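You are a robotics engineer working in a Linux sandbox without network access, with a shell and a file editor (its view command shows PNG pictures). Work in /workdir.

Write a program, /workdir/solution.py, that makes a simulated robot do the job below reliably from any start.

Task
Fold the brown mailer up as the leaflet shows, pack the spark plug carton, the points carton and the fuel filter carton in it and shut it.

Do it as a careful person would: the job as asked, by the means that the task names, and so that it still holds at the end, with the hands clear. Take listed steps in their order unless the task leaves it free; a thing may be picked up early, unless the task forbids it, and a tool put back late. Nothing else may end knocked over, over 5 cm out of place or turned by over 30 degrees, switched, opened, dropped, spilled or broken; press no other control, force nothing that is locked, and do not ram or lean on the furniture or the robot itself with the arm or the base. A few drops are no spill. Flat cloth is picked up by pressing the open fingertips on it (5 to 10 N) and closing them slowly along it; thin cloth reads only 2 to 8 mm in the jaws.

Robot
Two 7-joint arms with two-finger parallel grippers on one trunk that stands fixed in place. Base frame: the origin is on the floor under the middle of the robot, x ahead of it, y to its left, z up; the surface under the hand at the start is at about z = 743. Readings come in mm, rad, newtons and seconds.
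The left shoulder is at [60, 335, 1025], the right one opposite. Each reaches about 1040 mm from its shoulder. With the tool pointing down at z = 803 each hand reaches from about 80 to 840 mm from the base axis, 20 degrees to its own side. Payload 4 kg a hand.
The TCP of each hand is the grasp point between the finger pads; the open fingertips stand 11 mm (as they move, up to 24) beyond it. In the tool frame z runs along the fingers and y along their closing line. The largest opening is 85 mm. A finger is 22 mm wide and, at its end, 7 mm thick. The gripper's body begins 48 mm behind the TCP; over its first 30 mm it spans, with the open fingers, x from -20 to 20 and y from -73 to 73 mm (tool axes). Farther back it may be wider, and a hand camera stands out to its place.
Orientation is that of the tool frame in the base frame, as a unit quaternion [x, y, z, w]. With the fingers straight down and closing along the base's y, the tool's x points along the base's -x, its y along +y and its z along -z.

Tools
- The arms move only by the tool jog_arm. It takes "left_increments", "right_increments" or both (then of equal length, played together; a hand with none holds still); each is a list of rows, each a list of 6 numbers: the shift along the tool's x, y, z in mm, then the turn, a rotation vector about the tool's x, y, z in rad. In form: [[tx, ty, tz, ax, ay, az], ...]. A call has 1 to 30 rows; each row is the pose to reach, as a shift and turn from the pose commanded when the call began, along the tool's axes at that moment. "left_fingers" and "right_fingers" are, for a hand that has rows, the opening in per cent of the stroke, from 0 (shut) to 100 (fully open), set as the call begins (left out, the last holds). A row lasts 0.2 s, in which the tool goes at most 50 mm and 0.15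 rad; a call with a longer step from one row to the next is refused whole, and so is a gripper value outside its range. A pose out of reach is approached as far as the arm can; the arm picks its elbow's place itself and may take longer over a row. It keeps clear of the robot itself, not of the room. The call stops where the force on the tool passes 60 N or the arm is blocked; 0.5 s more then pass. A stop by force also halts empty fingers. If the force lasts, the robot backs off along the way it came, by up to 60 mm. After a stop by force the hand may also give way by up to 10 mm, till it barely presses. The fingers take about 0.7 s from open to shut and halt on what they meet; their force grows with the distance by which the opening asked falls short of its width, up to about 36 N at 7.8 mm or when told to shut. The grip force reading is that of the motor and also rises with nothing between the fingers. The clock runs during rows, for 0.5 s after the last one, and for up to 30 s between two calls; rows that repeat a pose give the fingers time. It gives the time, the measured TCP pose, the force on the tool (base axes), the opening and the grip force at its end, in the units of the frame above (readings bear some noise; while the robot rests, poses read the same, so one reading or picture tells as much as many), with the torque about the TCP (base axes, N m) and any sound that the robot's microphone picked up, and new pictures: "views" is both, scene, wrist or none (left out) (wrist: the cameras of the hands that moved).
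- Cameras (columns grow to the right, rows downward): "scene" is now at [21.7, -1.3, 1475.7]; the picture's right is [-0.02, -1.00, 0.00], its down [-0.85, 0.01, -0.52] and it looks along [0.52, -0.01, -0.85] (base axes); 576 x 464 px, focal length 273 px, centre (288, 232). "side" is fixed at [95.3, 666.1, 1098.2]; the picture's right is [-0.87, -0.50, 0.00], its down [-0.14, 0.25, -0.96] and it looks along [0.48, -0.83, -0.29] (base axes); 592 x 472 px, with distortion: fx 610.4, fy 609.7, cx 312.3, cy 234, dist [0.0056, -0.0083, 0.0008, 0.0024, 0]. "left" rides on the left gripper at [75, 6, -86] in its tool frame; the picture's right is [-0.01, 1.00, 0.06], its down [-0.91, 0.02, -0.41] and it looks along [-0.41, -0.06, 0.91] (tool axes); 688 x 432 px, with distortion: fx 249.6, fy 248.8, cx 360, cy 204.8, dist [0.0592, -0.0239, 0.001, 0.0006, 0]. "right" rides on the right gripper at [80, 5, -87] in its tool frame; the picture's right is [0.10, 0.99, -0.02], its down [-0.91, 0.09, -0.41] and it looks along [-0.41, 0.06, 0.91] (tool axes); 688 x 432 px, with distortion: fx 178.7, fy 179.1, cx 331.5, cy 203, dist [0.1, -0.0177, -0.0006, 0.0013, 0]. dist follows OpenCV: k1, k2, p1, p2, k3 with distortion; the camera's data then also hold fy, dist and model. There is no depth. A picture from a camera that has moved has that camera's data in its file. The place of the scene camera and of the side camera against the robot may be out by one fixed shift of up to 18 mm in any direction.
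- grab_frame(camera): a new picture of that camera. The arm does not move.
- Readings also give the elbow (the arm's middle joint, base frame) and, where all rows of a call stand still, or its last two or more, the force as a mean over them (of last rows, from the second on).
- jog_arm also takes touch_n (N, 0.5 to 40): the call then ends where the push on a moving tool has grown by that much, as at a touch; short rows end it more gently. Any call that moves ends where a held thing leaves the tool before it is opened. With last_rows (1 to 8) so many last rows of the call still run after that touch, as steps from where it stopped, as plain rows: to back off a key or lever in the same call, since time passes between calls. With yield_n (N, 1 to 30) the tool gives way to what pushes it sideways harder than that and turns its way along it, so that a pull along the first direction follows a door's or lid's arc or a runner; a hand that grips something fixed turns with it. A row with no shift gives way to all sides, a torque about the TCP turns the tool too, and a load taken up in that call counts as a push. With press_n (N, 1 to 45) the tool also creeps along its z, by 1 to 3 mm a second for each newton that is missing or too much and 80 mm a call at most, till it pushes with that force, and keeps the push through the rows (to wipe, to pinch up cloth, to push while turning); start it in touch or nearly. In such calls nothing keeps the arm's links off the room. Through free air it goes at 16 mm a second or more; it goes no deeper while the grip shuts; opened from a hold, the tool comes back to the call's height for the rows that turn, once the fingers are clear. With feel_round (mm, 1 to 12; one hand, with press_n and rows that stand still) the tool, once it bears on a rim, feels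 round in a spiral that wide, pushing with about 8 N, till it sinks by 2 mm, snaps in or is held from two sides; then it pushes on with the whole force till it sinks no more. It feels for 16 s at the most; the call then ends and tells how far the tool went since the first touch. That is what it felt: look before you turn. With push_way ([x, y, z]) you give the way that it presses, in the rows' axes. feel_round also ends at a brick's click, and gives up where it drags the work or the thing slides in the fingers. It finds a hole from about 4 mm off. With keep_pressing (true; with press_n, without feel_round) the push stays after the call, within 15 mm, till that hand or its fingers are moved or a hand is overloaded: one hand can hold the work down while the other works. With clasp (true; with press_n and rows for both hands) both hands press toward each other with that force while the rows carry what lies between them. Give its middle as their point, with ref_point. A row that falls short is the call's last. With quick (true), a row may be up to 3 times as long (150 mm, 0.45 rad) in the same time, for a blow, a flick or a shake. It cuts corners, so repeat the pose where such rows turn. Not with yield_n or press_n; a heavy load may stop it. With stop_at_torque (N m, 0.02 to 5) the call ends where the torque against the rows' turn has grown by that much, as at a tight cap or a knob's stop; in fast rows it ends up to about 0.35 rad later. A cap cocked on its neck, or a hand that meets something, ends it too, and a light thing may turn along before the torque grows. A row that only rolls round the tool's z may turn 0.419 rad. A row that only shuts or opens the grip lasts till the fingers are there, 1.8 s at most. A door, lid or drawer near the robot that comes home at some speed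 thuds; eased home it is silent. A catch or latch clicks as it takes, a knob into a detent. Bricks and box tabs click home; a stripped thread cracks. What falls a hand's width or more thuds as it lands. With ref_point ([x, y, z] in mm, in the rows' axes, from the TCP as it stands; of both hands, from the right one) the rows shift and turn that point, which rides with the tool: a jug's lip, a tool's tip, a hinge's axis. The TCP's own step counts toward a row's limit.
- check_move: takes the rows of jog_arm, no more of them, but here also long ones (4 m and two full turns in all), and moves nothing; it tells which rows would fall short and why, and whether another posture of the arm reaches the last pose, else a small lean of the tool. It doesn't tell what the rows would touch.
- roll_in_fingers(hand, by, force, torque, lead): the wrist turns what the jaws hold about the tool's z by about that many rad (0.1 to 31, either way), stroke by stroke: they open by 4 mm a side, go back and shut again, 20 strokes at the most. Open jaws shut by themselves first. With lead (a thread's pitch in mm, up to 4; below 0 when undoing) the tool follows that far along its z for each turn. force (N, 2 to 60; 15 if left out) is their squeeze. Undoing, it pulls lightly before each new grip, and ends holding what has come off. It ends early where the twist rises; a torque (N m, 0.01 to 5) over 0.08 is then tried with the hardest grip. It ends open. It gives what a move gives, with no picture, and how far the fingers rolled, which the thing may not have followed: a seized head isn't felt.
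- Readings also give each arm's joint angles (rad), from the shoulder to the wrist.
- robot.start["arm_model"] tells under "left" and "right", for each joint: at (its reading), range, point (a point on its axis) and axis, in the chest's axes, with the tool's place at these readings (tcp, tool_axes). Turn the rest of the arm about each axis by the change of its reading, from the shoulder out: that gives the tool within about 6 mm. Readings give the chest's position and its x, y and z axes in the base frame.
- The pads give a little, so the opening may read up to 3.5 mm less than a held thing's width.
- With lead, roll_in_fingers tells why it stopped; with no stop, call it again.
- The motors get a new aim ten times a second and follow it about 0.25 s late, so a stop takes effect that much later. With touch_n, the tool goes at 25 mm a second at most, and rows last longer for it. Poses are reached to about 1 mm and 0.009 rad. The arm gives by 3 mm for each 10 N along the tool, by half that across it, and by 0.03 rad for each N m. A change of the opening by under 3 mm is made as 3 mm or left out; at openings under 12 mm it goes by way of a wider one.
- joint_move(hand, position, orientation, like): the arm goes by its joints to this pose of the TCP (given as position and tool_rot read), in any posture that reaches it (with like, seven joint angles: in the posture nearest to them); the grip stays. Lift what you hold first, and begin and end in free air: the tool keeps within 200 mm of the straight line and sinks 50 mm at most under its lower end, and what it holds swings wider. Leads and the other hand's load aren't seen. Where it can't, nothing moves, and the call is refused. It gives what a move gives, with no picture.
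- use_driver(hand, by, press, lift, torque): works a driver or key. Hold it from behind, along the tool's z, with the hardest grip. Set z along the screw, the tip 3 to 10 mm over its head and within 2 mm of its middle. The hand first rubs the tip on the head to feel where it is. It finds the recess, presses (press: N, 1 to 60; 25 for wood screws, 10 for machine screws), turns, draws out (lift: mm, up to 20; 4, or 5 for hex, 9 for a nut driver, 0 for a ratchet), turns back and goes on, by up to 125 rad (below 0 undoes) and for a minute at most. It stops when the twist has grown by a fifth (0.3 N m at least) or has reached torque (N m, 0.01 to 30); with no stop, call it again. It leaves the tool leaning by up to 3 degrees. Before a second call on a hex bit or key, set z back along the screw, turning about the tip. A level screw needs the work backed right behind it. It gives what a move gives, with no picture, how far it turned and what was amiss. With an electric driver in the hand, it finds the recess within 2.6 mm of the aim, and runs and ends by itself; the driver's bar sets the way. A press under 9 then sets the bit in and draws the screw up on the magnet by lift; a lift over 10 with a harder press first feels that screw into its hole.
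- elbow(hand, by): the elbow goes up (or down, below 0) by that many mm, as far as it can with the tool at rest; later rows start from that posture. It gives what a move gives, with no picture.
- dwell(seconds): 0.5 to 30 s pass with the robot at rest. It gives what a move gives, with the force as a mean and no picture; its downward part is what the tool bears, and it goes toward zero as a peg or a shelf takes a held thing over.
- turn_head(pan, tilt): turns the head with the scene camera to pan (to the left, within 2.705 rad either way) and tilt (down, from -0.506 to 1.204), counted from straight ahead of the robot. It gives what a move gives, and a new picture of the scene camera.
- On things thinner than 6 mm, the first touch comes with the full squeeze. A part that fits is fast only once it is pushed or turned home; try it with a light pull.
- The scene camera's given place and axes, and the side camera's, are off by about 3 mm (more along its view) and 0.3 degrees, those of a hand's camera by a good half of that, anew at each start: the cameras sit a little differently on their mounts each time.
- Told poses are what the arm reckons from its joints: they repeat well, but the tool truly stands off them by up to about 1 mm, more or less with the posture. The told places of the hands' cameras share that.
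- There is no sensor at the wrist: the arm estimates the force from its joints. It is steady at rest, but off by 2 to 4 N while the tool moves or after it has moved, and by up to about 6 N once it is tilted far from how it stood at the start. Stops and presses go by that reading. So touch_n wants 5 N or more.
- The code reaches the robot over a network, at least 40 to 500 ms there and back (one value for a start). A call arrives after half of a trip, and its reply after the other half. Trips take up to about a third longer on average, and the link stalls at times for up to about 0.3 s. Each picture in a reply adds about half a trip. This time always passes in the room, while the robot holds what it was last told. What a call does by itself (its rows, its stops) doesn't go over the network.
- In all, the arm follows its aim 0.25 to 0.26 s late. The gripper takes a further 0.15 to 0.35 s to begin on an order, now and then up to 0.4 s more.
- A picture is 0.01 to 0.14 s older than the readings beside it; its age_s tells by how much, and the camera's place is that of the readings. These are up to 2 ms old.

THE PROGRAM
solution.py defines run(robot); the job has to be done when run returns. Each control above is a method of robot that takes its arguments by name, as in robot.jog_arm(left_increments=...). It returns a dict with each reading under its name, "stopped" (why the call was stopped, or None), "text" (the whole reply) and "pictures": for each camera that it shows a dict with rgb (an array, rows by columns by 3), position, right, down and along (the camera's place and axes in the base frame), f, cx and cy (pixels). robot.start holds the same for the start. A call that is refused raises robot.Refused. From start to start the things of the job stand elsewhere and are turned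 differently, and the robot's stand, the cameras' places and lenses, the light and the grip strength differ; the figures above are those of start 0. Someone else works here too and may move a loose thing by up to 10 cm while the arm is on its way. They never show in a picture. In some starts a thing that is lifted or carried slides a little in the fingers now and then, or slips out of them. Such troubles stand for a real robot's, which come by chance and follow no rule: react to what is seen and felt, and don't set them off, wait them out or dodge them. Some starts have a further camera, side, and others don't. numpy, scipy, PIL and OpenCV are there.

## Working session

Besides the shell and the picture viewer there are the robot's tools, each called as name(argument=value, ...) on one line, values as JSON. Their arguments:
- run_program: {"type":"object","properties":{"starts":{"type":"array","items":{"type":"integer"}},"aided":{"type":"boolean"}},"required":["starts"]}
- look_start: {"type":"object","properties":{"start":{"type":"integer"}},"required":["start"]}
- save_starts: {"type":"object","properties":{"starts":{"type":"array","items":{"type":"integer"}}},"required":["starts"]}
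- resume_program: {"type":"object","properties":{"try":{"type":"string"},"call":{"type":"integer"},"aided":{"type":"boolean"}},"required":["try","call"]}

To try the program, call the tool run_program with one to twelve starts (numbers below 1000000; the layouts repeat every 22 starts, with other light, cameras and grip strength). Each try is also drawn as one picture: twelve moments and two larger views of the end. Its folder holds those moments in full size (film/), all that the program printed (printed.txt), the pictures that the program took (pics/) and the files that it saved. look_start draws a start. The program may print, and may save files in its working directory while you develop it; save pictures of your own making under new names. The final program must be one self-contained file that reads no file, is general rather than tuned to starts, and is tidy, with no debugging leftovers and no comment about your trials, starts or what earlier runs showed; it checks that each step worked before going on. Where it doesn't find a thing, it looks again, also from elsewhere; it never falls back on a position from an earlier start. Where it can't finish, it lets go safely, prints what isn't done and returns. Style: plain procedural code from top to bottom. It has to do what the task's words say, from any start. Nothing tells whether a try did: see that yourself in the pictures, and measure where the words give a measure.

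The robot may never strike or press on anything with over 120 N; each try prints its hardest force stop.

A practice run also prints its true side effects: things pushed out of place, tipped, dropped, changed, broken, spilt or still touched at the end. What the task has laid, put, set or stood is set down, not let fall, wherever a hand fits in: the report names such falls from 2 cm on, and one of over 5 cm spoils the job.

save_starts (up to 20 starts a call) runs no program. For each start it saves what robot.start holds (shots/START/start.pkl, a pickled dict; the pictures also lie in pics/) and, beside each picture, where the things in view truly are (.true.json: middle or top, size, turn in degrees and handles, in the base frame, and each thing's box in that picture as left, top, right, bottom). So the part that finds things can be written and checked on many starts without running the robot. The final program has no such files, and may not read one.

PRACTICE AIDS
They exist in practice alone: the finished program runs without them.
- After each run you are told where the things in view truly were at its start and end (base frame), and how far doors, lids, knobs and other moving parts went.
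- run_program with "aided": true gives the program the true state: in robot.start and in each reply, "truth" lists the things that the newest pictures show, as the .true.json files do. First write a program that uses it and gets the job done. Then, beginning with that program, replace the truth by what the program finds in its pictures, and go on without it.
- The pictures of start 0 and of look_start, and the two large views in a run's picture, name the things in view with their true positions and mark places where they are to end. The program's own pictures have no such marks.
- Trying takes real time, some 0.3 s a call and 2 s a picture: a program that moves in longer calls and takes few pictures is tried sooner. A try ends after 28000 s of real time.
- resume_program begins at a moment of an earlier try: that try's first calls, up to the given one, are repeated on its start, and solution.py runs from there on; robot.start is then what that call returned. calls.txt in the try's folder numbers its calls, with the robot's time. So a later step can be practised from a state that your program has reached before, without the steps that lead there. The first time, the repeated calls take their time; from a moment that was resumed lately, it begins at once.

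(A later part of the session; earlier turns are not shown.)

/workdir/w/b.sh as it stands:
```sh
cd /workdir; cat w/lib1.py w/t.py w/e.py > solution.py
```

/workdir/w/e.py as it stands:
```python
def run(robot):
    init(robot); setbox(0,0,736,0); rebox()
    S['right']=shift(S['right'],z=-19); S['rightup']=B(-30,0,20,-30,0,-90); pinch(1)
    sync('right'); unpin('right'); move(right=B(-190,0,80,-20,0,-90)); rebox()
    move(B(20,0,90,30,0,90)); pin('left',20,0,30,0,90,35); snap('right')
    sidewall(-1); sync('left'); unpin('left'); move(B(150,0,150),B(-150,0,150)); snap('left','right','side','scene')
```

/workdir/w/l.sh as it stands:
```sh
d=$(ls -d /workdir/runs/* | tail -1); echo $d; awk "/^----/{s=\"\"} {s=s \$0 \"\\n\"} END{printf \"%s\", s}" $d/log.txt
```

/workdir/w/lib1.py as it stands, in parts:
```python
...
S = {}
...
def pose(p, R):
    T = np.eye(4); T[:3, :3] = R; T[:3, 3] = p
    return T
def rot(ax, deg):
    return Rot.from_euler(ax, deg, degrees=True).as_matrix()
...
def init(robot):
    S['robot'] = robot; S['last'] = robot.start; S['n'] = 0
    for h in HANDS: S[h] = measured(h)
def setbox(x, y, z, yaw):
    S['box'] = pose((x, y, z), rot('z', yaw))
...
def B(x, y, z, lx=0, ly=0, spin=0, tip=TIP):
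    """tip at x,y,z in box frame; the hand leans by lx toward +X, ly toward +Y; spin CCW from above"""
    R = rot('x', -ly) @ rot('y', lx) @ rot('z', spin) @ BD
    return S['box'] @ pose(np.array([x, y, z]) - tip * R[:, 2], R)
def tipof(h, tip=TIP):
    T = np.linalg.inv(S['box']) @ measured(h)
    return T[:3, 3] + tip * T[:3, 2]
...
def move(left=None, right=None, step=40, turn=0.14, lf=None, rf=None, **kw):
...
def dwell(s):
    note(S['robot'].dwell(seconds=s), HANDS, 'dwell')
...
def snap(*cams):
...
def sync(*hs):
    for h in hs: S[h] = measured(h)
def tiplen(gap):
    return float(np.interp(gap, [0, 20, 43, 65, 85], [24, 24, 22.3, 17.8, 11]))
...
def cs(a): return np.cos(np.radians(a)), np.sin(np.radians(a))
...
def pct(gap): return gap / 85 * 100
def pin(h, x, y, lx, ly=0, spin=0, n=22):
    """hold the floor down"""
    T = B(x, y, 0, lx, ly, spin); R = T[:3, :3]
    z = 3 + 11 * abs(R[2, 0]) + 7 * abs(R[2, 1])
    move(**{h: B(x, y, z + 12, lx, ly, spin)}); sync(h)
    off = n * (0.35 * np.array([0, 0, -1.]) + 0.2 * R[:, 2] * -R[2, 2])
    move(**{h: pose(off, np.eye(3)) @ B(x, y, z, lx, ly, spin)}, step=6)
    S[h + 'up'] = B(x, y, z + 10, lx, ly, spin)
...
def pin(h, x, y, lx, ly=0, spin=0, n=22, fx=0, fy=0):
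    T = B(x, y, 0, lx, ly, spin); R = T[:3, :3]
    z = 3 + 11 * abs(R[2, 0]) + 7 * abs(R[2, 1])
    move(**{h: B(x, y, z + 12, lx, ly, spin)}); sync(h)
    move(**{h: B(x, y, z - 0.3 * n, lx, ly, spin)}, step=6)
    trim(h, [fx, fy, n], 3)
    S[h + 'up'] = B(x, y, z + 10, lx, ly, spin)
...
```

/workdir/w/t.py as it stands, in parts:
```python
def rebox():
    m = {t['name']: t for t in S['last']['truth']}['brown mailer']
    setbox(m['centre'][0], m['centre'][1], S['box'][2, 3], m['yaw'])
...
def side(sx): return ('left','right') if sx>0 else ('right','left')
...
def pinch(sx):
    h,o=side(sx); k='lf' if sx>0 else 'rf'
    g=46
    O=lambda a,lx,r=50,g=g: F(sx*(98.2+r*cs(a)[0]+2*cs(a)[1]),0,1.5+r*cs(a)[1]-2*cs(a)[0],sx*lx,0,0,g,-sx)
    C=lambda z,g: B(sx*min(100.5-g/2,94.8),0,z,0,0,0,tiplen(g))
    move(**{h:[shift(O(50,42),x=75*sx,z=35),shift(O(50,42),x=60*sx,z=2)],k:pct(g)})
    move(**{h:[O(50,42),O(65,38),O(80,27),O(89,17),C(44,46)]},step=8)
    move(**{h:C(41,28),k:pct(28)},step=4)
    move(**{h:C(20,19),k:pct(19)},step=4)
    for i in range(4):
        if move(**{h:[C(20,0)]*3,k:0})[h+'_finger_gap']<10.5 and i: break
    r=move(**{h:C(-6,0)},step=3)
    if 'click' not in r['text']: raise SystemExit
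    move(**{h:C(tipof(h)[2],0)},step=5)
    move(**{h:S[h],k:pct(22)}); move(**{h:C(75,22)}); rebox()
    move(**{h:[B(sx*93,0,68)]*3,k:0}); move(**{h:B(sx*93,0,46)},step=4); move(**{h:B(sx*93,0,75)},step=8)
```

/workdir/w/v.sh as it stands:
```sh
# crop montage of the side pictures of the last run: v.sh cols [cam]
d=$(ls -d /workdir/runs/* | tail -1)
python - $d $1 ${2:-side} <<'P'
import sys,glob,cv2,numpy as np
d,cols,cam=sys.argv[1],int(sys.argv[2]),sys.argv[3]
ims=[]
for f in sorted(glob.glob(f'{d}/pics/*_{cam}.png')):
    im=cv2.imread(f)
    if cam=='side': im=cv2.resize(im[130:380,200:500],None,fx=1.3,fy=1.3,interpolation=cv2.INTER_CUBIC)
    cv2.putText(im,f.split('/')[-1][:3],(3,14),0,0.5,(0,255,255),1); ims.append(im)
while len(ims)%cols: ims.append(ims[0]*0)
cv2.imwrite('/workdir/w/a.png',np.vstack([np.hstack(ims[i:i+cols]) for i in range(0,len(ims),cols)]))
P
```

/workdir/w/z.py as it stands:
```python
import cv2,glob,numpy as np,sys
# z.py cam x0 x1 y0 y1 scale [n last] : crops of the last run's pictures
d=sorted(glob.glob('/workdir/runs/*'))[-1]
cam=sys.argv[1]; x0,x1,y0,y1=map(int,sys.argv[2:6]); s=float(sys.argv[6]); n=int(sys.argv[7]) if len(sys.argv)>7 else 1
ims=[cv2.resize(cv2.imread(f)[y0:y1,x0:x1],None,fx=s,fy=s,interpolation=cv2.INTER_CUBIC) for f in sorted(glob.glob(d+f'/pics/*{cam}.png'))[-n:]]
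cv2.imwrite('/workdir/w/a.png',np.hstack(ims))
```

resume_program(try="045_start4", call=112, aided=true)

```text
start 4: the program ran to its end; ended at 250 s after 10 calls; force stops 0; side effects: spares box is still touched; spares box right side is still touched; spares box right inner is still touched; picture: runs/048_start4/film.png
truly, at the start (base frame, mm): brown mailer middle [565.0, 68.0, 737.0], turned 99.0 degrees; spark plug carton middle [593.0, -357.0, 748.0], turned 99.0 degrees; brown mailer inside top [561.0, 67.0, 739.0], turned 99.0 degrees; points carton middle [671.0, 442.0, 748.0], turned 66.0 degrees; fuel filter carton middle [680.0, -217.0, 748.0], turned -134.0 degrees; brown mailer right wall top middle [540.0, 225.0, 737.0], turned to 0.0 degrees (shut 90.0, open 0.0); brown mailer right inner wall middle [535.0, 257.0, 737.0], turned to 0.0 degrees (shut 90.0, open 0.0); brown mailer right back ear middle [463.0, 173.0, 737.0], turned to 0.0 degrees (shut 90.0, open 0.0); brown mailer right outer wall middle [545.0, 193.0, 737.0], turned to -0.0 degrees (shut 90.0, open 0.0); brown mailer left inner wall middle [595.0, -122.0, 737.0], turned to 0.0 degrees (shut 90.0, open 0.0); brown mailer right lid wing middle [380.0, 148.0, 737.0], turned to 0.0 degrees (shut 90.0, open 0.0); brown mailer right front ear middle [629.0, 199.0, 737.0], turned to -0.0 degrees (shut 90.0, open 0.0); brown mailer left wall top middle [590.0, -90.0, 737.0], turned to 0.0 degrees (shut 90.0, open 0.0); brown mailer back wall middle [480.0, 54.0, 737.0], turned to -0.0 degrees (shut 90.0, open 0.0); brown mailer left outer wall middle [585.0, -58.0, 737.0], turned to -0.0 degrees (shut 90.0, open 0.0); brown mailer lid middle [397.0, 41.0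, 737.0], turned to -0.0 degrees (shut 90.0, open 0.0)
truly, at the end (base frame, mm): brown mailer middle [535.0, 31.0, 737.0], turned 92.0 degrees; spark plug carton middle [593.0, -357.0, 748.0], turned 99.0 degrees; brown mailer inside top [531.0, 31.0, 739.0], turned 92.0 degrees; points carton middle [671.0, 442.0, 748.0], turned 66.0 degrees; fuel filter carton middle [680.0, -217.0, 748.0], turned -134.0 degrees; brown mailer right outer wall middle [532.0, 130.0, 767.0], turned to 89.8 degrees (shut 90.0, open 0.0); brown mailer right inner wall middle [532.0, 123.0, 768.0], turned to 103.7 degrees (shut 90.0, open 0.0); brown mailer right front ear middle [566.0, 127.0, 767.0], turned to 89.5 degrees (shut 90.0, open 0.0); brown mailer right wall top middle [532.0, 126.0, 796.0], turned to 76.6 degrees (shut 90.0, open 0.0); brown mailer right back ear middle [498.0, 125.0, 768.0], turned to 89.5 degrees (shut 90.0, open 0.0); brown mailer left back ear middle [503.0, -64.0, 768.0], turned to 91.4 degrees (shut 90.0, open 0.0); brown mailer left front ear middle [572.0, -62.0, 767.0], turned to 91.2 degrees (shut 90.0, open 0.0); brown mailer back wall middle [476.0, 30.0, 766.0], turned to 83.8 degrees (shut 90.0, open 0.0); brown mailer front wall middle [594.0, 33.0, 766.0], turned to 85.6 degrees (shut 90.0, open 0.0); brown mailer left outer wall middle [539.0, -96.0, 737.0], turned to 0.0 degrees (shut 90.0, open 0.0); brown mailer left wall top middle [540.0, -128.0, 737.0], turned to 0.1 degrees (shut 90.0, open 0.0)
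truly, parts that move: brown mailer right wall top turns from 90 (shut) to 0 (open) degrees: 0 at the start, 0 to 86.3 on the way, 76.6 at the end; brown mailer right inner wall turns from 90 (shut) to 0 (open) degrees: 0 at the start, 0 to 103.7 on the way, 103.7 at the end; brown mailer right back ear turns from 90 (shut) to 0 (open) degrees: 0 at the start, 0 to 90.5 on the way, 89.5 at the end; brown mailer right outer wall turns from 90 (shut) to 0 (open) degrees: -0 at the start, -0 to 89.8 on the way, 89.8 at the end; brown mailer left inner wall turns from 90 (shut) to 0 (open) degrees: 0 at the start, 0 to 0 on the way, 0 at the end; brown mailer right lid wing turns from 90 (shut) to 0 (open) degrees: 0 at the start, 0 to 0 on the way, 0 at the end; brown mailer right front ear turns from 90 (shut) to 0 (open) degrees: -0 at the start, -0 to 91.6 on the way, 89.5 at the end; brown mailer left wall top turns from 90 (shut) to 0 (open) degrees: 0 at the start, 0 to 0.1 on the way, 0.1 at the end
```

```bash
cd /workdir && sh w/l.sh; python w/z.py side 200 520 180 370 3 1
```

```text
/workdir/runs/048_start4
1  l(174,0,54) F(2,-1,1) g46 EL425  [535,31,737 y92 t0] back=82 front=86 Lbe=92 Lfe=91 Rbe=89 Rfe=92 Rinner=41 Router=49 Rtop=40
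2  l(78,0,41) F(1,-2,0) g46  Rinner=58 Router=87 Rtop=62
3  l(87,1,40) F(0,1,1) g28  Rinner=71 Rtop=69
4  l(90,-1,29) F(0,-1,0) g19 stopped in row 4 (left hand): LEFT back=83 Rbe=90 Rinner=79 Router=89 Rtop=84
5  l(90,-1,24) F(0,-1,6) g20  Rtop=86
6  l(92,-2,23) F(-1,0,4) g16  [535,32,737 y92 t0] Rbe=89 Rfe=89 Rinner=92 Rtop=78
7  l(92,-2,23) F(-1,0,4) g16  Rinner=94 Rtop=77
8  l(93,-2,23) F(-1,0,4) g16  Rinner=95
9  l(93,-2,23) F(-1,0,5) g16  Rinner=96 Rtop=75
10  l(95,-3,3) F(4,-1,15) g9  [535,31,737 y92 t0] Rinner=104 Rtop=77Traceback (most recent call last):
  File "/workdir/w/z.py", line 6, in <module>
    cv2.imwrite('/workdir/w/a.png',np.hstack(ims))
                                   ~~~~~~~~~^^^^^
    return _nx.concatenate(arrs, 1, dtype=dtype, casting=casting)
           ~~~~~~~~~~~~~~~^^^^^^^^^^^^^^^^^^^^^^^^^^^^^^^^^^^^^^^
ValueError: need at least one array to concatenate
```

View /workdir/w/a.png

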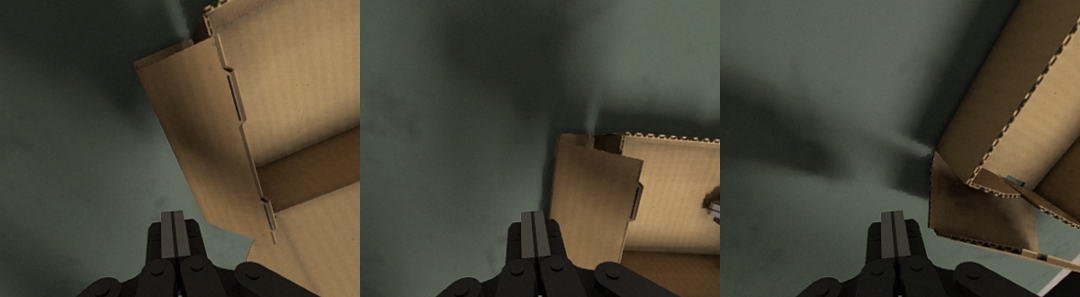

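```bash
cd /workdir && python - <<'P'
s=open('w/t.py').read()
i=s.index("    move(**{h:C(20,19)"); j=s.index("    move(**{h:C(tipof")
s=s[:i]+'''    move(**{h:C(7,20),k:pct(20)},step=6)
    def shut(z):
        for i in range(4):
            if move(**{h:[C(z,0)]*3,k:0})[h+'_finger_gap']<10.5 and i: break
    shut(6)
    for t in range(3):
        move(**{h:S[h],k:pct(14)}); move(**{h:C(24,14)},step=6); shut(24)
        r=move(**{h:C(-2,0)},step=3)
        if 'click' in r['text']: break
        move(**{h:C(tipof(h)[2],0)},step=5)
    else: raise SystemExit
'''+s[j:]
open('w/t.py','w').write(s)
P
sh w/b.sh
```

```text
(no output)
```

resume_program(try="045_start4", call=112, aided=true)

```text
start 4: the program ran to its end; ended at 337 s after 63 calls; force stops 0; side effects: none; picture: runs/049_start4/film.png
truly, at the start (base frame, mm): brown mailer middle [565.0, 68.0, 737.0], turned 99.0 degrees; spark plug carton middle [593.0, -357.0, 748.0], turned 99.0 degrees; brown mailer inside top [561.0, 67.0, 739.0], turned 99.0 degrees; points carton middle [671.0, 442.0, 748.0], turned 66.0 degrees; fuel filter carton middle [680.0, -217.0, 748.0], turned -134.0 degrees; brown mailer right wall top middle [540.0, 225.0, 737.0], turned to 0.0 degrees (shut 90.0, open 0.0); brown mailer right inner wall middle [535.0, 257.0, 737.0], turned to 0.0 degrees (shut 90.0, open 0.0); brown mailer right back ear middle [463.0, 173.0, 737.0], turned to 0.0 degrees (shut 90.0, open 0.0); brown mailer right outer wall middle [545.0, 193.0, 737.0], turned to -0.0 degrees (shut 90.0, open 0.0); brown mailer left inner wall middle [595.0, -122.0, 737.0], turned to 0.0 degrees (shut 90.0, open 0.0); brown mailer right lid wing middle [380.0, 148.0, 737.0], turned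 to 0.0 degrees (shut 90.0, open 0.0); brown mailer right front ear middle [629.0, 199.0, 737.0], turned to -0.0 degrees (shut 90.0, open 0.0); brown mailer left wall top middle [590.0, -90.0, 737.0], turned to 0.0 degrees (shut 90.0, open 0.0); brown mailer back wall middle [480.0, 54.0, 737.0], turned to -0.0 degrees (shut 90.0, open 0.0); brown mailer left outer wall middle [585.0, -58.0, 737.0], turned to -0.0 degrees (shut 90.0, open 0.0); brown mailer lid middle [397.0, 41.0, 737.0], turned to -0.0 degrees (shut 90.0, open 0.0)
truly, at the end (base frame, mm): brown mailer middle [530.0, 31.0, 737.0], turned 92.0 degrees; spark plug carton middle [593.0, -357.0, 748.0], turned 99.0 degrees; brown mailer inside top [526.0, 31.0, 739.0], turned 92.0 degrees; points carton middle [671.0, 442.0, 748.0], turned 66.0 degrees; fuel filter carton middle [680.0, -217.0, 748.0], turned -134.0 degrees; brown mailer right lid wing middle [433.0, 137.0, 838.0], turned to 0.0 degrees (shut 90.0, open 0.0); brown mailer left lid wing middle [439.0, -79.0, 838.0], turned to 0.9 degrees (shut 90.0, open 0.0); brown mailer right wall top middle [527.0, 127.0, 795.0], turned to 91.9 degrees (shut 90.0, open 0.0); brown mailer left wall top middle [532.0, -64.0, 795.0], turned to 90.1 degrees (shut 90.0, open 0.0); brown mailer right outer wall middle [527.0, 130.0, 767.0], turned to 89.5 degrees (shut 90.0, open 0.0); brown mailer left outer wall middle [532.0, -67.0, 767.0], turned to 89.5 degrees (shut 90.0, open 0.0); brown mailer right inner wall middle [527.0, 123.0, 767.0], turned to 87.4 degrees (shut 90.0, open 0.0); brown mailer left inner wall middle [532.0, -60.0, 767.0], turned to 89.2 degrees (shut 90.0, open 0.0); brown mailer right back ear middle [495.0, 126.0, 765.0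], turned to 89.5 degrees (shut 90.0, open 0.0); brown mailer right front ear middle [559.0, 127.0, 765.0], turned to 89.5 degrees (shut 90.0, open 0.0); brown mailer left front ear middle [564.0, -63.0, 765.0], turned to 89.5 degrees (shut 90.0, open 0.0)
truly, parts that move: brown mailer right wall top turns from 90 (shut) to 0 (open) degrees: 0 at the start, 0 to 92.8 on the way, 91.9 at the end; brown mailer right inner wall turns from 90 (shut) to 0 (open) degrees: 0 at the start, 0 to 109.1 on the way, 87.4 at the end; brown mailer right back ear turns from 90 (shut) to 0 (open) degrees: 0 at the start, 0 to 90 on the way, 89.5 at the end; brown mailer right outer wall turns from 90 (shut) to 0 (open) degrees: -0 at the start, -0 to 90.4 on the way, 89.5 at the end; brown mailer left inner wall turns from 90 (shut) to 0 (open) degrees: 0 at the start, 0 to 109.4 on the way, 89.2 at the end; brown mailer right lid wing turns from 90 (shut) to 0 (open) degrees: 0 at the start, 0 to 0 on the way, 0 at the end; brown mailer right front ear turns from 90 (shut) to 0 (open) degrees: -0 at the start, -0 to 91.6 on the way, 89.5 at the end; brown mailer left wall top turns from 90 (shut) to 0 (open) degrees: 0 at the start, 0 to 99 on the way, 90.1 at the end
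```

```bash
cd /workdir && sh w/l.sh
```

```text
/workdir/runs/049_start4
1  l(174,0,54) F(2,-1,1) g46 EL425  [535,31,737 y92 t0] back=82 front=86 Lbe=92 Lfe=91 Rbe=89 Rfe=92 Rinner=41 Router=49 Rtop=40
2  l(78,0,41) F(1,-2,0) g46  Rinner=58 Router=87 Rtop=62
3  l(87,1,40) F(0,1,1) g28  Rinner=71 Rtop=69
4  l(89,-1,10) F(-3,-1,7) g21  back=84 Rfe=89 Rinner=84 Router=89 Rtop=82
5  l(94,-1,10) F(-3,-1,8) g9  Rinner=109 Router=90 Rtop=71
6  l(94,-1,10) F(-1,-1,8) g9  
7  l(94,-1,10) F(-1,-2,-1) g14  Rinner=108
8  l(94,0,23) F(0,-2,-1) g14  
9  l(95,1,23) F(-1,-2,0) g9  
10  l(95,1,23) F(-2,-1,0) g9  
11  l(94,-2,15) F(1,6,33) g10 heard: click, click back=87 front=87 Rinner=98 Rtop=83
12  l(94,-2,15) F(-3,-3,3) g9  
13  l(96,1,14) F(-2,-3,1) g22  back=88 Rtop=82
14  l(90,1,74) F(1,-2,0) g22  
15  l(93,0,67) F(0,-2,0)  
16  l(92,0,60) F(2,5,26)  Rbe=90 Rinner=88 Rtop=93
17  l(94,0,74) F(0,-1,-1)  
18  r(-31,2,8) F(-2,-5,14)  [533,31,737 y92 t0] 
19  r(-29,8,67) F(0,0,1)  [530,31,737 y92 t0] lid=-39
20  r(-190,-1,80) F(0,1,1)  
21  l(21,0,89) F(1,-2,2)  
22  l(21,1,20) F(1,-1,1)  
23  l(21,-1,8) F(5,4,18)  [531,31,737 y92 t0] 
24  l(21,-1,8) F(3,4,33)  
25  l(21,0,8) F(0,1,33)  
    26 right 
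27  r(-239,-1,25) F(1,0,1)  
28  l(20,0,8) F(8,3,38)  
29  l(20,0,8) F(5,0,35)  
30  r(-239,0,0) F(2,1,1)  
31  r(-230,0,0) F(-11,3,3)  
32  r(-186,0,56) F(-5,3,13)  Linner=77 Ltop=1
33  r(-236,0,11) F(-1,1,1) EL-407  Linner=36
34  r(-98,0,78) F(0,1,2)  Linner=54 Louter=85 Ltop=6
35  r(-81,0,59) F(2,9,31)  Linner=39 Louter=90 Ltop=99
36  r(-171,0,94) F(2,2,2)  Louter=49 Ltop=52
37  r(-173,1,54) F(0,1,2) g46 EL-444  Lbe=89
38  r(-78,0,41) F(0,-1,2) g46  Lfe=90 Linner=49 Louter=89 Ltop=70
39  r(-87,1,39) F(0,2,2) g27  Linner=59 Ltop=81
40  r(-90,-1,29) F(-1,1,-1) g19 stopped in row 4 (right hand): LEFT [531,31,738 y92 t0] Linner=68 Ltop=93
41  r(-88,-3,16) F(1,0,12) g22  [531,32,737 y92 t0] Linner=73 Ltop=90
42  r(-89,-2,15) F(4,1,12) g20  Linner=83 Ltop=84
43  r(-89,-2,15) F(4,1,13) g20  
44  r(-89,-2,15) F(4,1,13) g20  Linner=84 Ltop=83
45  r(-89,-3,15) F(3,1,13) g20  
46  r(-90,-2,17) F(-1,0,0) g16  [531,33,738 y92 t0] Linner=97 Ltop=75
47  r(-93,0,25) F(1,1,-3) g15  [530,29,742 y92 t3] Linner=99 Ltop=73
48  r(-96,0,24) F(0,0,-4) g10  [530,30,741 y91 t2] Linner=109 Louter=90 Ltop=71
49  r(-95,0,24) F(-1,-1,-4) g10  
50  r(-94,-1,17) F(-6,8,29) g10 heard: click, click [530,32,737 y92 t0] Linner=100 Ltop=80
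51  r(-94,0,18) F(-1,0,-1) g10  [529,31,738 y92 t0] back=89 front=89
52  r(-93,1,18) F(0,0,0) g22  [529,31,737 y92 t0] Linner=99
53  r(-89,-1,77) F(1,1,1) g22  
54  r(-92,0,70) F(1,1,1)  
55  r(-91,0,60) F(-2,6,23)  [530,31,737 y92 t0] Linner=89 Ltop=91
56  r(-92,0,77) F(0,1,1)  Ltop=90
57  l(21,-1,17) F(1,-1,0)  
58  l(20,-1,88) F(0,-2,-1)  
59  l(150,0,150) F(-1,-1,0) r(-149,-1,153) F(1,1,0)  
    63 left right side scene 
```

```bash
cd /workdir
cat >> w/t.py <<'E'
def LID(phi,T):
    return S['box']@pose((0,56.5,59.4),rot('x',90-phi))@np.linalg.inv(S['box'])@T
def wing(sx):
    h,o=side(sx); k='lf' if sx>0 else 'rf'
    W=lambda phi,w,r=36,s=66: LID(phi,B(sx*(87+r*cs(w)[0]),-r*cs(w)[1],s,0,0,sx*(90-w)))
    move(**{h:W(125,0,95),k:pct(65)}); sync(h)
    move(**{h:W(125,0)},step=15)
    for i in range(2): move(**{h:[S[h]]*2,k:0})
    move(**{h:[W(120,15),W(115,30),W(112,45)]}); move(**{h:[W(112,w) for w in (60,75,92)]}); snap('side')
    move(**{h:[W(115,75),W(120,55)]}); move(**{h:[S[h]]*2,k:pct(52)})
    def V(phi,a,g,x=-8,s=74):
        return LID(phi,B(sx*(87+x),2,s,0,0,-sx*a,tiplen(g)))@pose((-11,sx*g/2,0),np.eye(3)) if 0 else LID(phi,B(sx*(87+x),2,s,0,0,-sx*a,tiplen(g)))@pose((-11,-sx*g/2,0),np.eye(3))
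    move(**{h:[W(120,55,85),W(125,20,95)@pose((0,0,0),rot('z',sx*60)),V(140,20,52,30),V(135,20,52)]})
    move(**{h:V(110,20,52)},step=10); snap('side')
    for a,g,x in ((45,46,-10),(65,40,-14),(90,36,-30),(90,30,-42)):
        move(**{h:V(110,a,g,x),k:pct(g)},step=8)
    for i in range(4):
        g=S['last'][h+'_finger_gap']; move(**{h:[V(110,90,8,-42)]*2,k:0})
        if g-S['last'][h+'_finger_gap']<1: break
    dwell(3); snap('side')
    move(**{h:[V(110,90,36,-30),V(110,65,40,-14),V(115,40,50,-8),V(130,40,50,30)],k:pct(46)},step=12); snap('side')
E
cat > w/e.py <<'E'
def run(robot):
    init(robot); setbox(0,0,736,0); rebox()
    move(B(200,20,150,0,10,60),B(-30,-10,100,-25,-5,-90)); pin('right',-30,-10,-25,-5,-90,22); wing(1)
E
sh w/b.sh
```

```text
(no output)
```

resume_program(try="049_start4", call=175, aided=true)

```text
start 4: the program ran to its end; ended at 346 s after 8 calls; force stops 0; side effects: spares box is still touched; spares box front is still touched; picture: runs/050_start4/film.png
truly, at the start (base frame, mm): brown mailer middle [565.0, 68.0, 737.0], turned 99.0 degrees; spark plug carton middle [593.0, -357.0, 748.0], turned 99.0 degrees; brown mailer inside top [561.0, 67.0, 739.0], turned 99.0 degrees; points carton middle [671.0, 442.0, 748.0], turned 66.0 degrees; fuel filter carton middle [680.0, -217.0, 748.0], turned -134.0 degrees; brown mailer right wall top middle [540.0, 225.0, 737.0], turned to 0.0 degrees (shut 90.0, open 0.0); brown mailer right inner wall middle [535.0, 257.0, 737.0], turned to 0.0 degrees (shut 90.0, open 0.0); brown mailer right back ear middle [463.0, 173.0, 737.0], turned to 0.0 degrees (shut 90.0, open 0.0); brown mailer right outer wall middle [545.0, 193.0, 737.0], turned to -0.0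 degrees (shut 90.0, open 0.0); brown mailer left inner wall middle [595.0, -122.0, 737.0], turned to 0.0 degrees (shut 90.0, open 0.0); brown mailer right lid wing middle [380.0, 148.0, 737.0], turned to 0.0 degrees (shut 90.0, open 0.0); brown mailer right front ear middle [629.0, 199.0, 737.0], turned to -0.0 degrees (shut 90.0, open 0.0); brown mailer left wall top middle [590.0, -90.0, 737.0], turned to 0.0 degrees (shut 90.0, open 0.0); brown mailer back wall middle [480.0, 54.0, 737.0], turned to -0.0 degrees (shut 90.0, open 0.0); brown mailer left outer wall middle [585.0, -58.0, 737.0], turned to -0.0 degrees (shut 90.0, open 0.0); brown mailer lid middle [397.0, 41.0, 737.0], turned to -0.0 degrees (shut 90.0, open 0.0)
truly, at the end (base frame, mm): brown mailer middle [531.0, 32.0, 737.0], turned 92.0 degrees; spark plug carton middle [593.0, -357.0, 748.0], turned 99.0 degrees; brown mailer inside top [527.0, 31.0, 739.0], turned 92.0 degrees; points carton middle [671.0, 442.0, 748.0], turned 66.0 degrees; fuel filter carton middle [680.0, -217.0, 748.0], turned -134.0 degrees; brown mailer left inner wall middle [533.0, -60.0, 767.0], turned to 89.2 degrees (shut 90.0, open 0.0); brown mailer left outer wall middle [533.0, -67.0, 767.0], turned to 89.5 degrees (shut 90.0, open 0.0); brown mailer front wall middle [588.0, 33.0, 766.0], turned to 87.7 degrees (shut 90.0, open 0.0); brown mailer left wall top middle [533.0, -64.0, 795.0], turned to 90.1 degrees (shut 90.0, open 0.0); brown mailer back wall middle [474.0, 30.0, 766.0], turned to 89.3 degrees (shut 90.0, open 0.0); brown mailer right lid wing middle [434.0, 137.0, 838.0], turned to 0.0 degrees (shut 90.0, open 0.0); brown mailer right inner wall middle [528.0, 123.0, 767.0], turned to 87.4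 degrees (shut 90.0, open 0.0); brown mailer lid middle [438.0, 29.0, 837.0], turned to -39.7 degrees (shut 90.0, open 0.0); brown mailer right front ear middle [561.0, 128.0, 766.0], turned to 89.5 degrees (shut 90.0, open 0.0); brown mailer right outer wall middle [528.0, 130.0, 767.0], turned to 89.5 degrees (shut 90.0, open 0.0); brown mailer right wall top middle [528.0, 127.0, 795.0], turned to 91.8 degrees (shut 90.0, open 0.0)
truly, parts that move: brown mailer right wall top turns from 90 (shut) to 0 (open) degrees: 0 at the start, 0 to 92.8 on the way, 91.8 at the end; brown mailer right inner wall turns from 90 (shut) to 0 (open) degrees: 0 at the start, 0 to 109.1 on the way, 87.4 at the end; brown mailer right back ear turns from 90 (shut) to 0 (open) degrees: 0 at the start, 0 to 90 on the way, 89.5 at the end; brown mailer right outer wall turns from 90 (shut) to 0 (open) degrees: -0 at the start, -0 to 90.4 on the way, 89.5 at the end; brown mailer left inner wall turns from 90 (shut) to 0 (open) degrees: 0 at the start, 0 to 109.4 on the way, 89.2 at the end; brown mailer right lid wing turns from 90 (shut) to 0 (open) degrees: 0 at the start, 0 to 0 on the way, 0 at the end; brown mailer right front ear turns from 90 (shut) to 0 (open) degrees: -0 at the start, -0 to 91.6 on the way, 89.5 at the end; brown mailer left wall top turns from 90 (shut) to 0 (open) degrees: 0 at the start, 0 to 99 on the way, 90.1 at the end
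```

```bash
cd /workdir && sh w/l.sh; sh w/v.sh 3
```

```text
/workdir/runs/050_start4
1  l(200,21,149) F(1,-2,0) r(-30,-10,100) F(-1,1,1)  [530,31,737 y92 t0] back=89 front=89 Lbe=90 Lfe=90 Linner=89 Louter=90 Ltop=90 lid=-39 Rtop=92
2  r(-30,-10,21) F(1,1,2)  Rinner=87
3  r(-29,-11,9) F(-1,4,14)  [531,32,739 y92 t2] Rfe=90
4  r(-29,-11,8) F(0,3,19)  [531,32,738 y92 t1] front=88
5  r(-29,-10,7) F(-1,2,20)  [531,32,737 y92 t0] 
6  l(184,91,115) F(1,-3,0) g66 left hand SHORT: row 5 (row 5: joint 4 at its end (1 is at the shoulder); short by 5.0 mm and 0.035 rad) 
    8 side scene 
```

View /workdir/w/a.png

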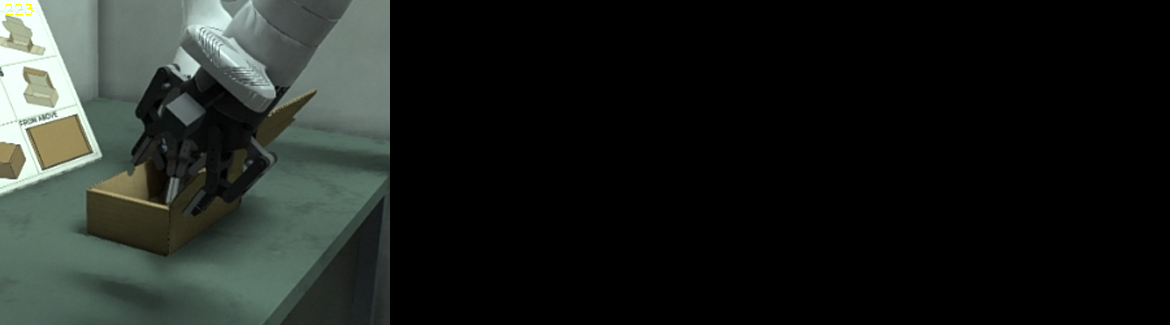

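```bash
cd /workdir && python - <<'P'
s=open('w/t.py').read()
s=s[:s.index("def wing")]+'''def wing(sx):
    h,o=side(sx); k='lf' if sx>0 else 'rf'
    W=lambda w,r=36,y=0: LID(110,B(sx*(87+r*cs(w)[0]),y-r*cs(w)[1],66,0,0,sx*(90-w)))
    move(**{h:W(0,85,20),k:pct(65)}); sync(h)
    move(**{h:[W(0,36,20),W(0)]},step=15)
    for i in range(4):
        if move(**{h:[S[h]]*2,k:0})[h+'_finger_gap']<5: break
    move(**{h:[W(15),W(30),W(45)]}); move(**{h:[W(w) for w in (60,75,92)]}); snap('side')
    move(**{h:[W(75),W(55)]}); move(**{h:[S[h]]*2,k:pct(30)})
    def V(a,g,x=-8,y=2,s=74):
        return LID(110,B(sx*(87+x),y,s,0,0,-sx*a,tiplen(g)))@pose((-11,-sx*g/2,0),np.eye(3))
    move(**{h:[W(55,80),W(40,100)]})
    move(**{h:[V(20,52,55,20),V(20,52,45,60),V(20,52,-8,60)],k:pct(52)})
    move(**{h:V(20,52)},step=10); snap('side')
    for a,g,x in ((45,46,-10),(65,40,-14),(90,36,-30),(90,30,-42)):
        move(**{h:V(a,g,x),k:pct(g)},step=8)
    for i in range(5):
        g=S['last'][h+'_finger_gap']; move(**{h:[V(90,8,-42)]*2,k:0})
        if g-S['last'][h+'_finger_gap']<1: break
    dwell(3); snap('side')
    move(**{h:[V(90,36,-30),V(65,40,-14),V(40,50,-8,10),V(40,50,30,40)],k:pct(46)},step=12); snap('side')
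'''
open('w/t.py','w').write(s)
P
cat > w/e.py <<'E'
def run(robot):
    init(robot); setbox(0,0,736,0); rebox()
    move(B(200,20,150,0,10,60),B(-30,0,100,-25,0,-90)); pin('right',-30,0,-25,0,-90,22); wing(1)
E
sh w/b.sh; python - <<'P'
import sys; sys.path.insert(0,'/workdir/w')
import os; os.chdir('/tmp')
exec(open('/workdir/w/lib1.py').read())
setbox(0,0,0,0)
print((B(79,2,74,0,0,-20)@pose((-11,-26,24),np.eye(3)))[:3,3])
P
```

```text
[107.19422972   3.4440951   74.        ]
```

resume_program(try="049_start4", call=175, aided=true)

```text
start 4: the program ran to its end; ended at 379 s after 28 calls; force stops 0; side effects: spares box is still touched; picture: runs/051_start4/film.png
truly, at the start (base frame, mm): brown mailer middle [565.0, 68.0, 737.0], turned 99.0 degrees; spark plug carton middle [593.0, -357.0, 748.0], turned 99.0 degrees; brown mailer inside top [561.0, 67.0, 739.0], turned 99.0 degrees; points carton middle [671.0, 442.0, 748.0], turned 66.0 degrees; fuel filter carton middle [680.0, -217.0, 748.0], turned -134.0 degrees; brown mailer right wall top middle [540.0, 225.0, 737.0], turned to 0.0 degrees (shut 90.0, open 0.0); brown mailer right inner wall middle [535.0, 257.0, 737.0], turned to 0.0 degrees (shut 90.0, open 0.0); brown mailer right back ear middle [463.0, 173.0, 737.0], turned to 0.0 degrees (shut 90.0, open 0.0); brown mailer right outer wall middle [545.0, 193.0, 737.0], turned to -0.0 degrees (shut 90.0, open 0.0); brown mailer left inner wall middle [595.0, -122.0, 737.0], turned to 0.0 degrees (shut 90.0, open 0.0); brown mailer right lid wing middle [380.0, 148.0, 737.0], turned to 0.0 degrees (shut 90.0, open 0.0); brown mailer right front ear middle [629.0, 199.0, 737.0], turned to -0.0 degrees (shut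 90.0, open 0.0); brown mailer left wall top middle [590.0, -90.0, 737.0], turned to 0.0 degrees (shut 90.0, open 0.0); brown mailer back wall middle [480.0, 54.0, 737.0], turned to -0.0 degrees (shut 90.0, open 0.0); brown mailer left outer wall middle [585.0, -58.0, 737.0], turned to -0.0 degrees (shut 90.0, open 0.0); brown mailer lid middle [397.0, 41.0, 737.0], turned to -0.0 degrees (shut 90.0, open 0.0)
truly, at the end (base frame, mm): brown mailer middle [531.0, 21.0, 737.0], turned 95.0 degrees; spark plug carton middle [593.0, -357.0, 748.0], turned 99.0 degrees; brown mailer inside top [527.0, 21.0, 739.0], turned 95.0 degrees; points carton middle [671.0, 442.0, 748.0], turned 66.0 degrees; fuel filter carton middle [680.0, -217.0, 748.0], turned -134.0 degrees; brown mailer left inner wall middle [538.0, -70.0, 767.0], turned to 89.3 degrees (shut 90.0, open 0.0); brown mailer left outer wall middle [539.0, -77.0, 767.0], turned to 89.5 degrees (shut 90.0, open 0.0); brown mailer left front ear middle [571.0, -71.0, 765.0], turned to 89.5 degrees (shut 90.0, open 0.0); brown mailer left wall top middle [539.0, -74.0, 795.0], turned to 90.0 degrees (shut 90.0, open 0.0); brown mailer left back ear middle [507.0, -76.0, 765.0], turned to 89.5 degrees (shut 90.0, open 0.0); brown mailer front wall middle [587.0, 26.0, 766.0], turned to 89.4 degrees (shut 90.0, open 0.0); brown mailer back wall middle [474.0, 16.0, 766.0], turned to 89.6 degrees (shut 90.0, open 0.0); brown mailer right lid wing middle [457.0, 98.0, 854.0], turned to 100.4 degrees (shut 90.0, open 0.0); brown mailer lid middle [447.0, 14.0, 843.0], turned to -29.5 degrees (shut 90.0, open 0.0); brown mailer right inner wall middle [523.0, 112.0, 767.0], turned to 87.6 degrees (shut 90.0, open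 0.0); brown mailer right outer wall middle [522.0, 119.0, 767.0], turned to 89.5 degrees (shut 90.0, open 0.0)
truly, parts that move: brown mailer right wall top turns from 90 (shut) to 0 (open) degrees: 0 at the start, 0 to 91.9 on the way, 91.8 at the end; brown mailer right inner wall turns from 90 (shut) to 0 (open) degrees: 0 at the start, 0 to 87.6 on the way, 87.6 at the end; brown mailer right back ear turns from 90 (shut) to 0 (open) degrees: 0 at the start, 0 to 89.5 on the way, 89.5 at the end; brown mailer right outer wall turns from 90 (shut) to 0 (open) degrees: -0 at the start, -0 to 89.5 on the way, 89.5 at the end; brown mailer left inner wall turns from 90 (shut) to 0 (open) degrees: 0 at the start, 0 to 89.3 on the way, 89.3 at the end; brown mailer right lid wing turns from 90 (shut) to 0 (open) degrees: 0 at the start, -0.3 to 172 on the way, 100.4 at the end; brown mailer right front ear turns from 90 (shut) to 0 (open) degrees: -0 at the start, -0 to 89.5 on the way, 89.5 at the end; brown mailer left wall top turns from 90 (shut) to 0 (open) degrees: 0 at the start, 0 to 90.1 on the way, 90 at the end
```

```bash
cd /workdir && sh w/l.sh; sh w/v.sh 3
```

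```text
/workdir/runs/051_start4
1  l(200,21,149) F(0,-2,0) r(-30,0,100) F(0,1,2)  [530,31,737 y92 t0] back=89 front=89 Lbe=90 Lfe=90 Linner=89 Louter=90 Ltop=90 lid=-39 Rtop=92
2  r(-30,0,20) F(1,1,2)  Rinner=87
3  r(-30,0,7) F(-3,3,12)  [530,32,737 y92 t0] 
4  r(-30,0,7) F(-1,4,20)  
5  r(-30,0,7) F(1,-1,19)  
6  r(-30,0,7) F(-1,2,24)  
7  l(172,99,114) F(2,-2,1) g66  
8  l(123,79,121) F(2,-3,1) g66  Rbe=90
9  l(123,78,122) F(1,-3,1) g3  back=91 lid=-21 tuck=1
10  l(113,55,130) F(2,-2,1) g3  Rwing=44
11  l(86,45,134) F(4,-2,4) g3  Rwing=92
    12 side 
13  l(108,51,132) F(2,-2,2) g3  Rwing=55
14  l(108,51,131) F(1,-1,1) g30  lid=-32 Rwing=50
15  l(164,18,143) F(1,-2,0) g30  lid=-35 Rwing=45
16  l(107,139,105) F(2,-2,1) g52  
17  l(107,84,125) F(2,-2,0) g52  lid=-18
    18 side 
19  l(101,74,128) F(1,-1,0) g46  lid=-16 Rwing=52
20  l(95,70,131) F(9,0,2) g38  Rwing=80
21  l(78,67,138) F(22,6,14) g36  [530,26,741 y93 t2] lid=-15 Rwing=112 tuck=-5
22  l(68,70,140) F(28,6,19) g31  [529,23,742 y94 t3] Rwing=119
23  l(65,84,134) F(22,11,15) g5  [529,20,741 y95 t2] lid=-21 Rwing=172
24  l(65,83,134) F(22,11,15) g5  [530,20,741 y95 t2] 
25 dwell l(64,82,134) F(21,9,15) g5 r(-42,-4,9) F(-14,0,29)  [531,19,741 y95 t2] 
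    26 side 
27  l(143,110,114) F(1,-2,0) g46  [531,21,737 y95 t0] back=90 lid=-30 Rwing=100 Router=90
    28 side 
```

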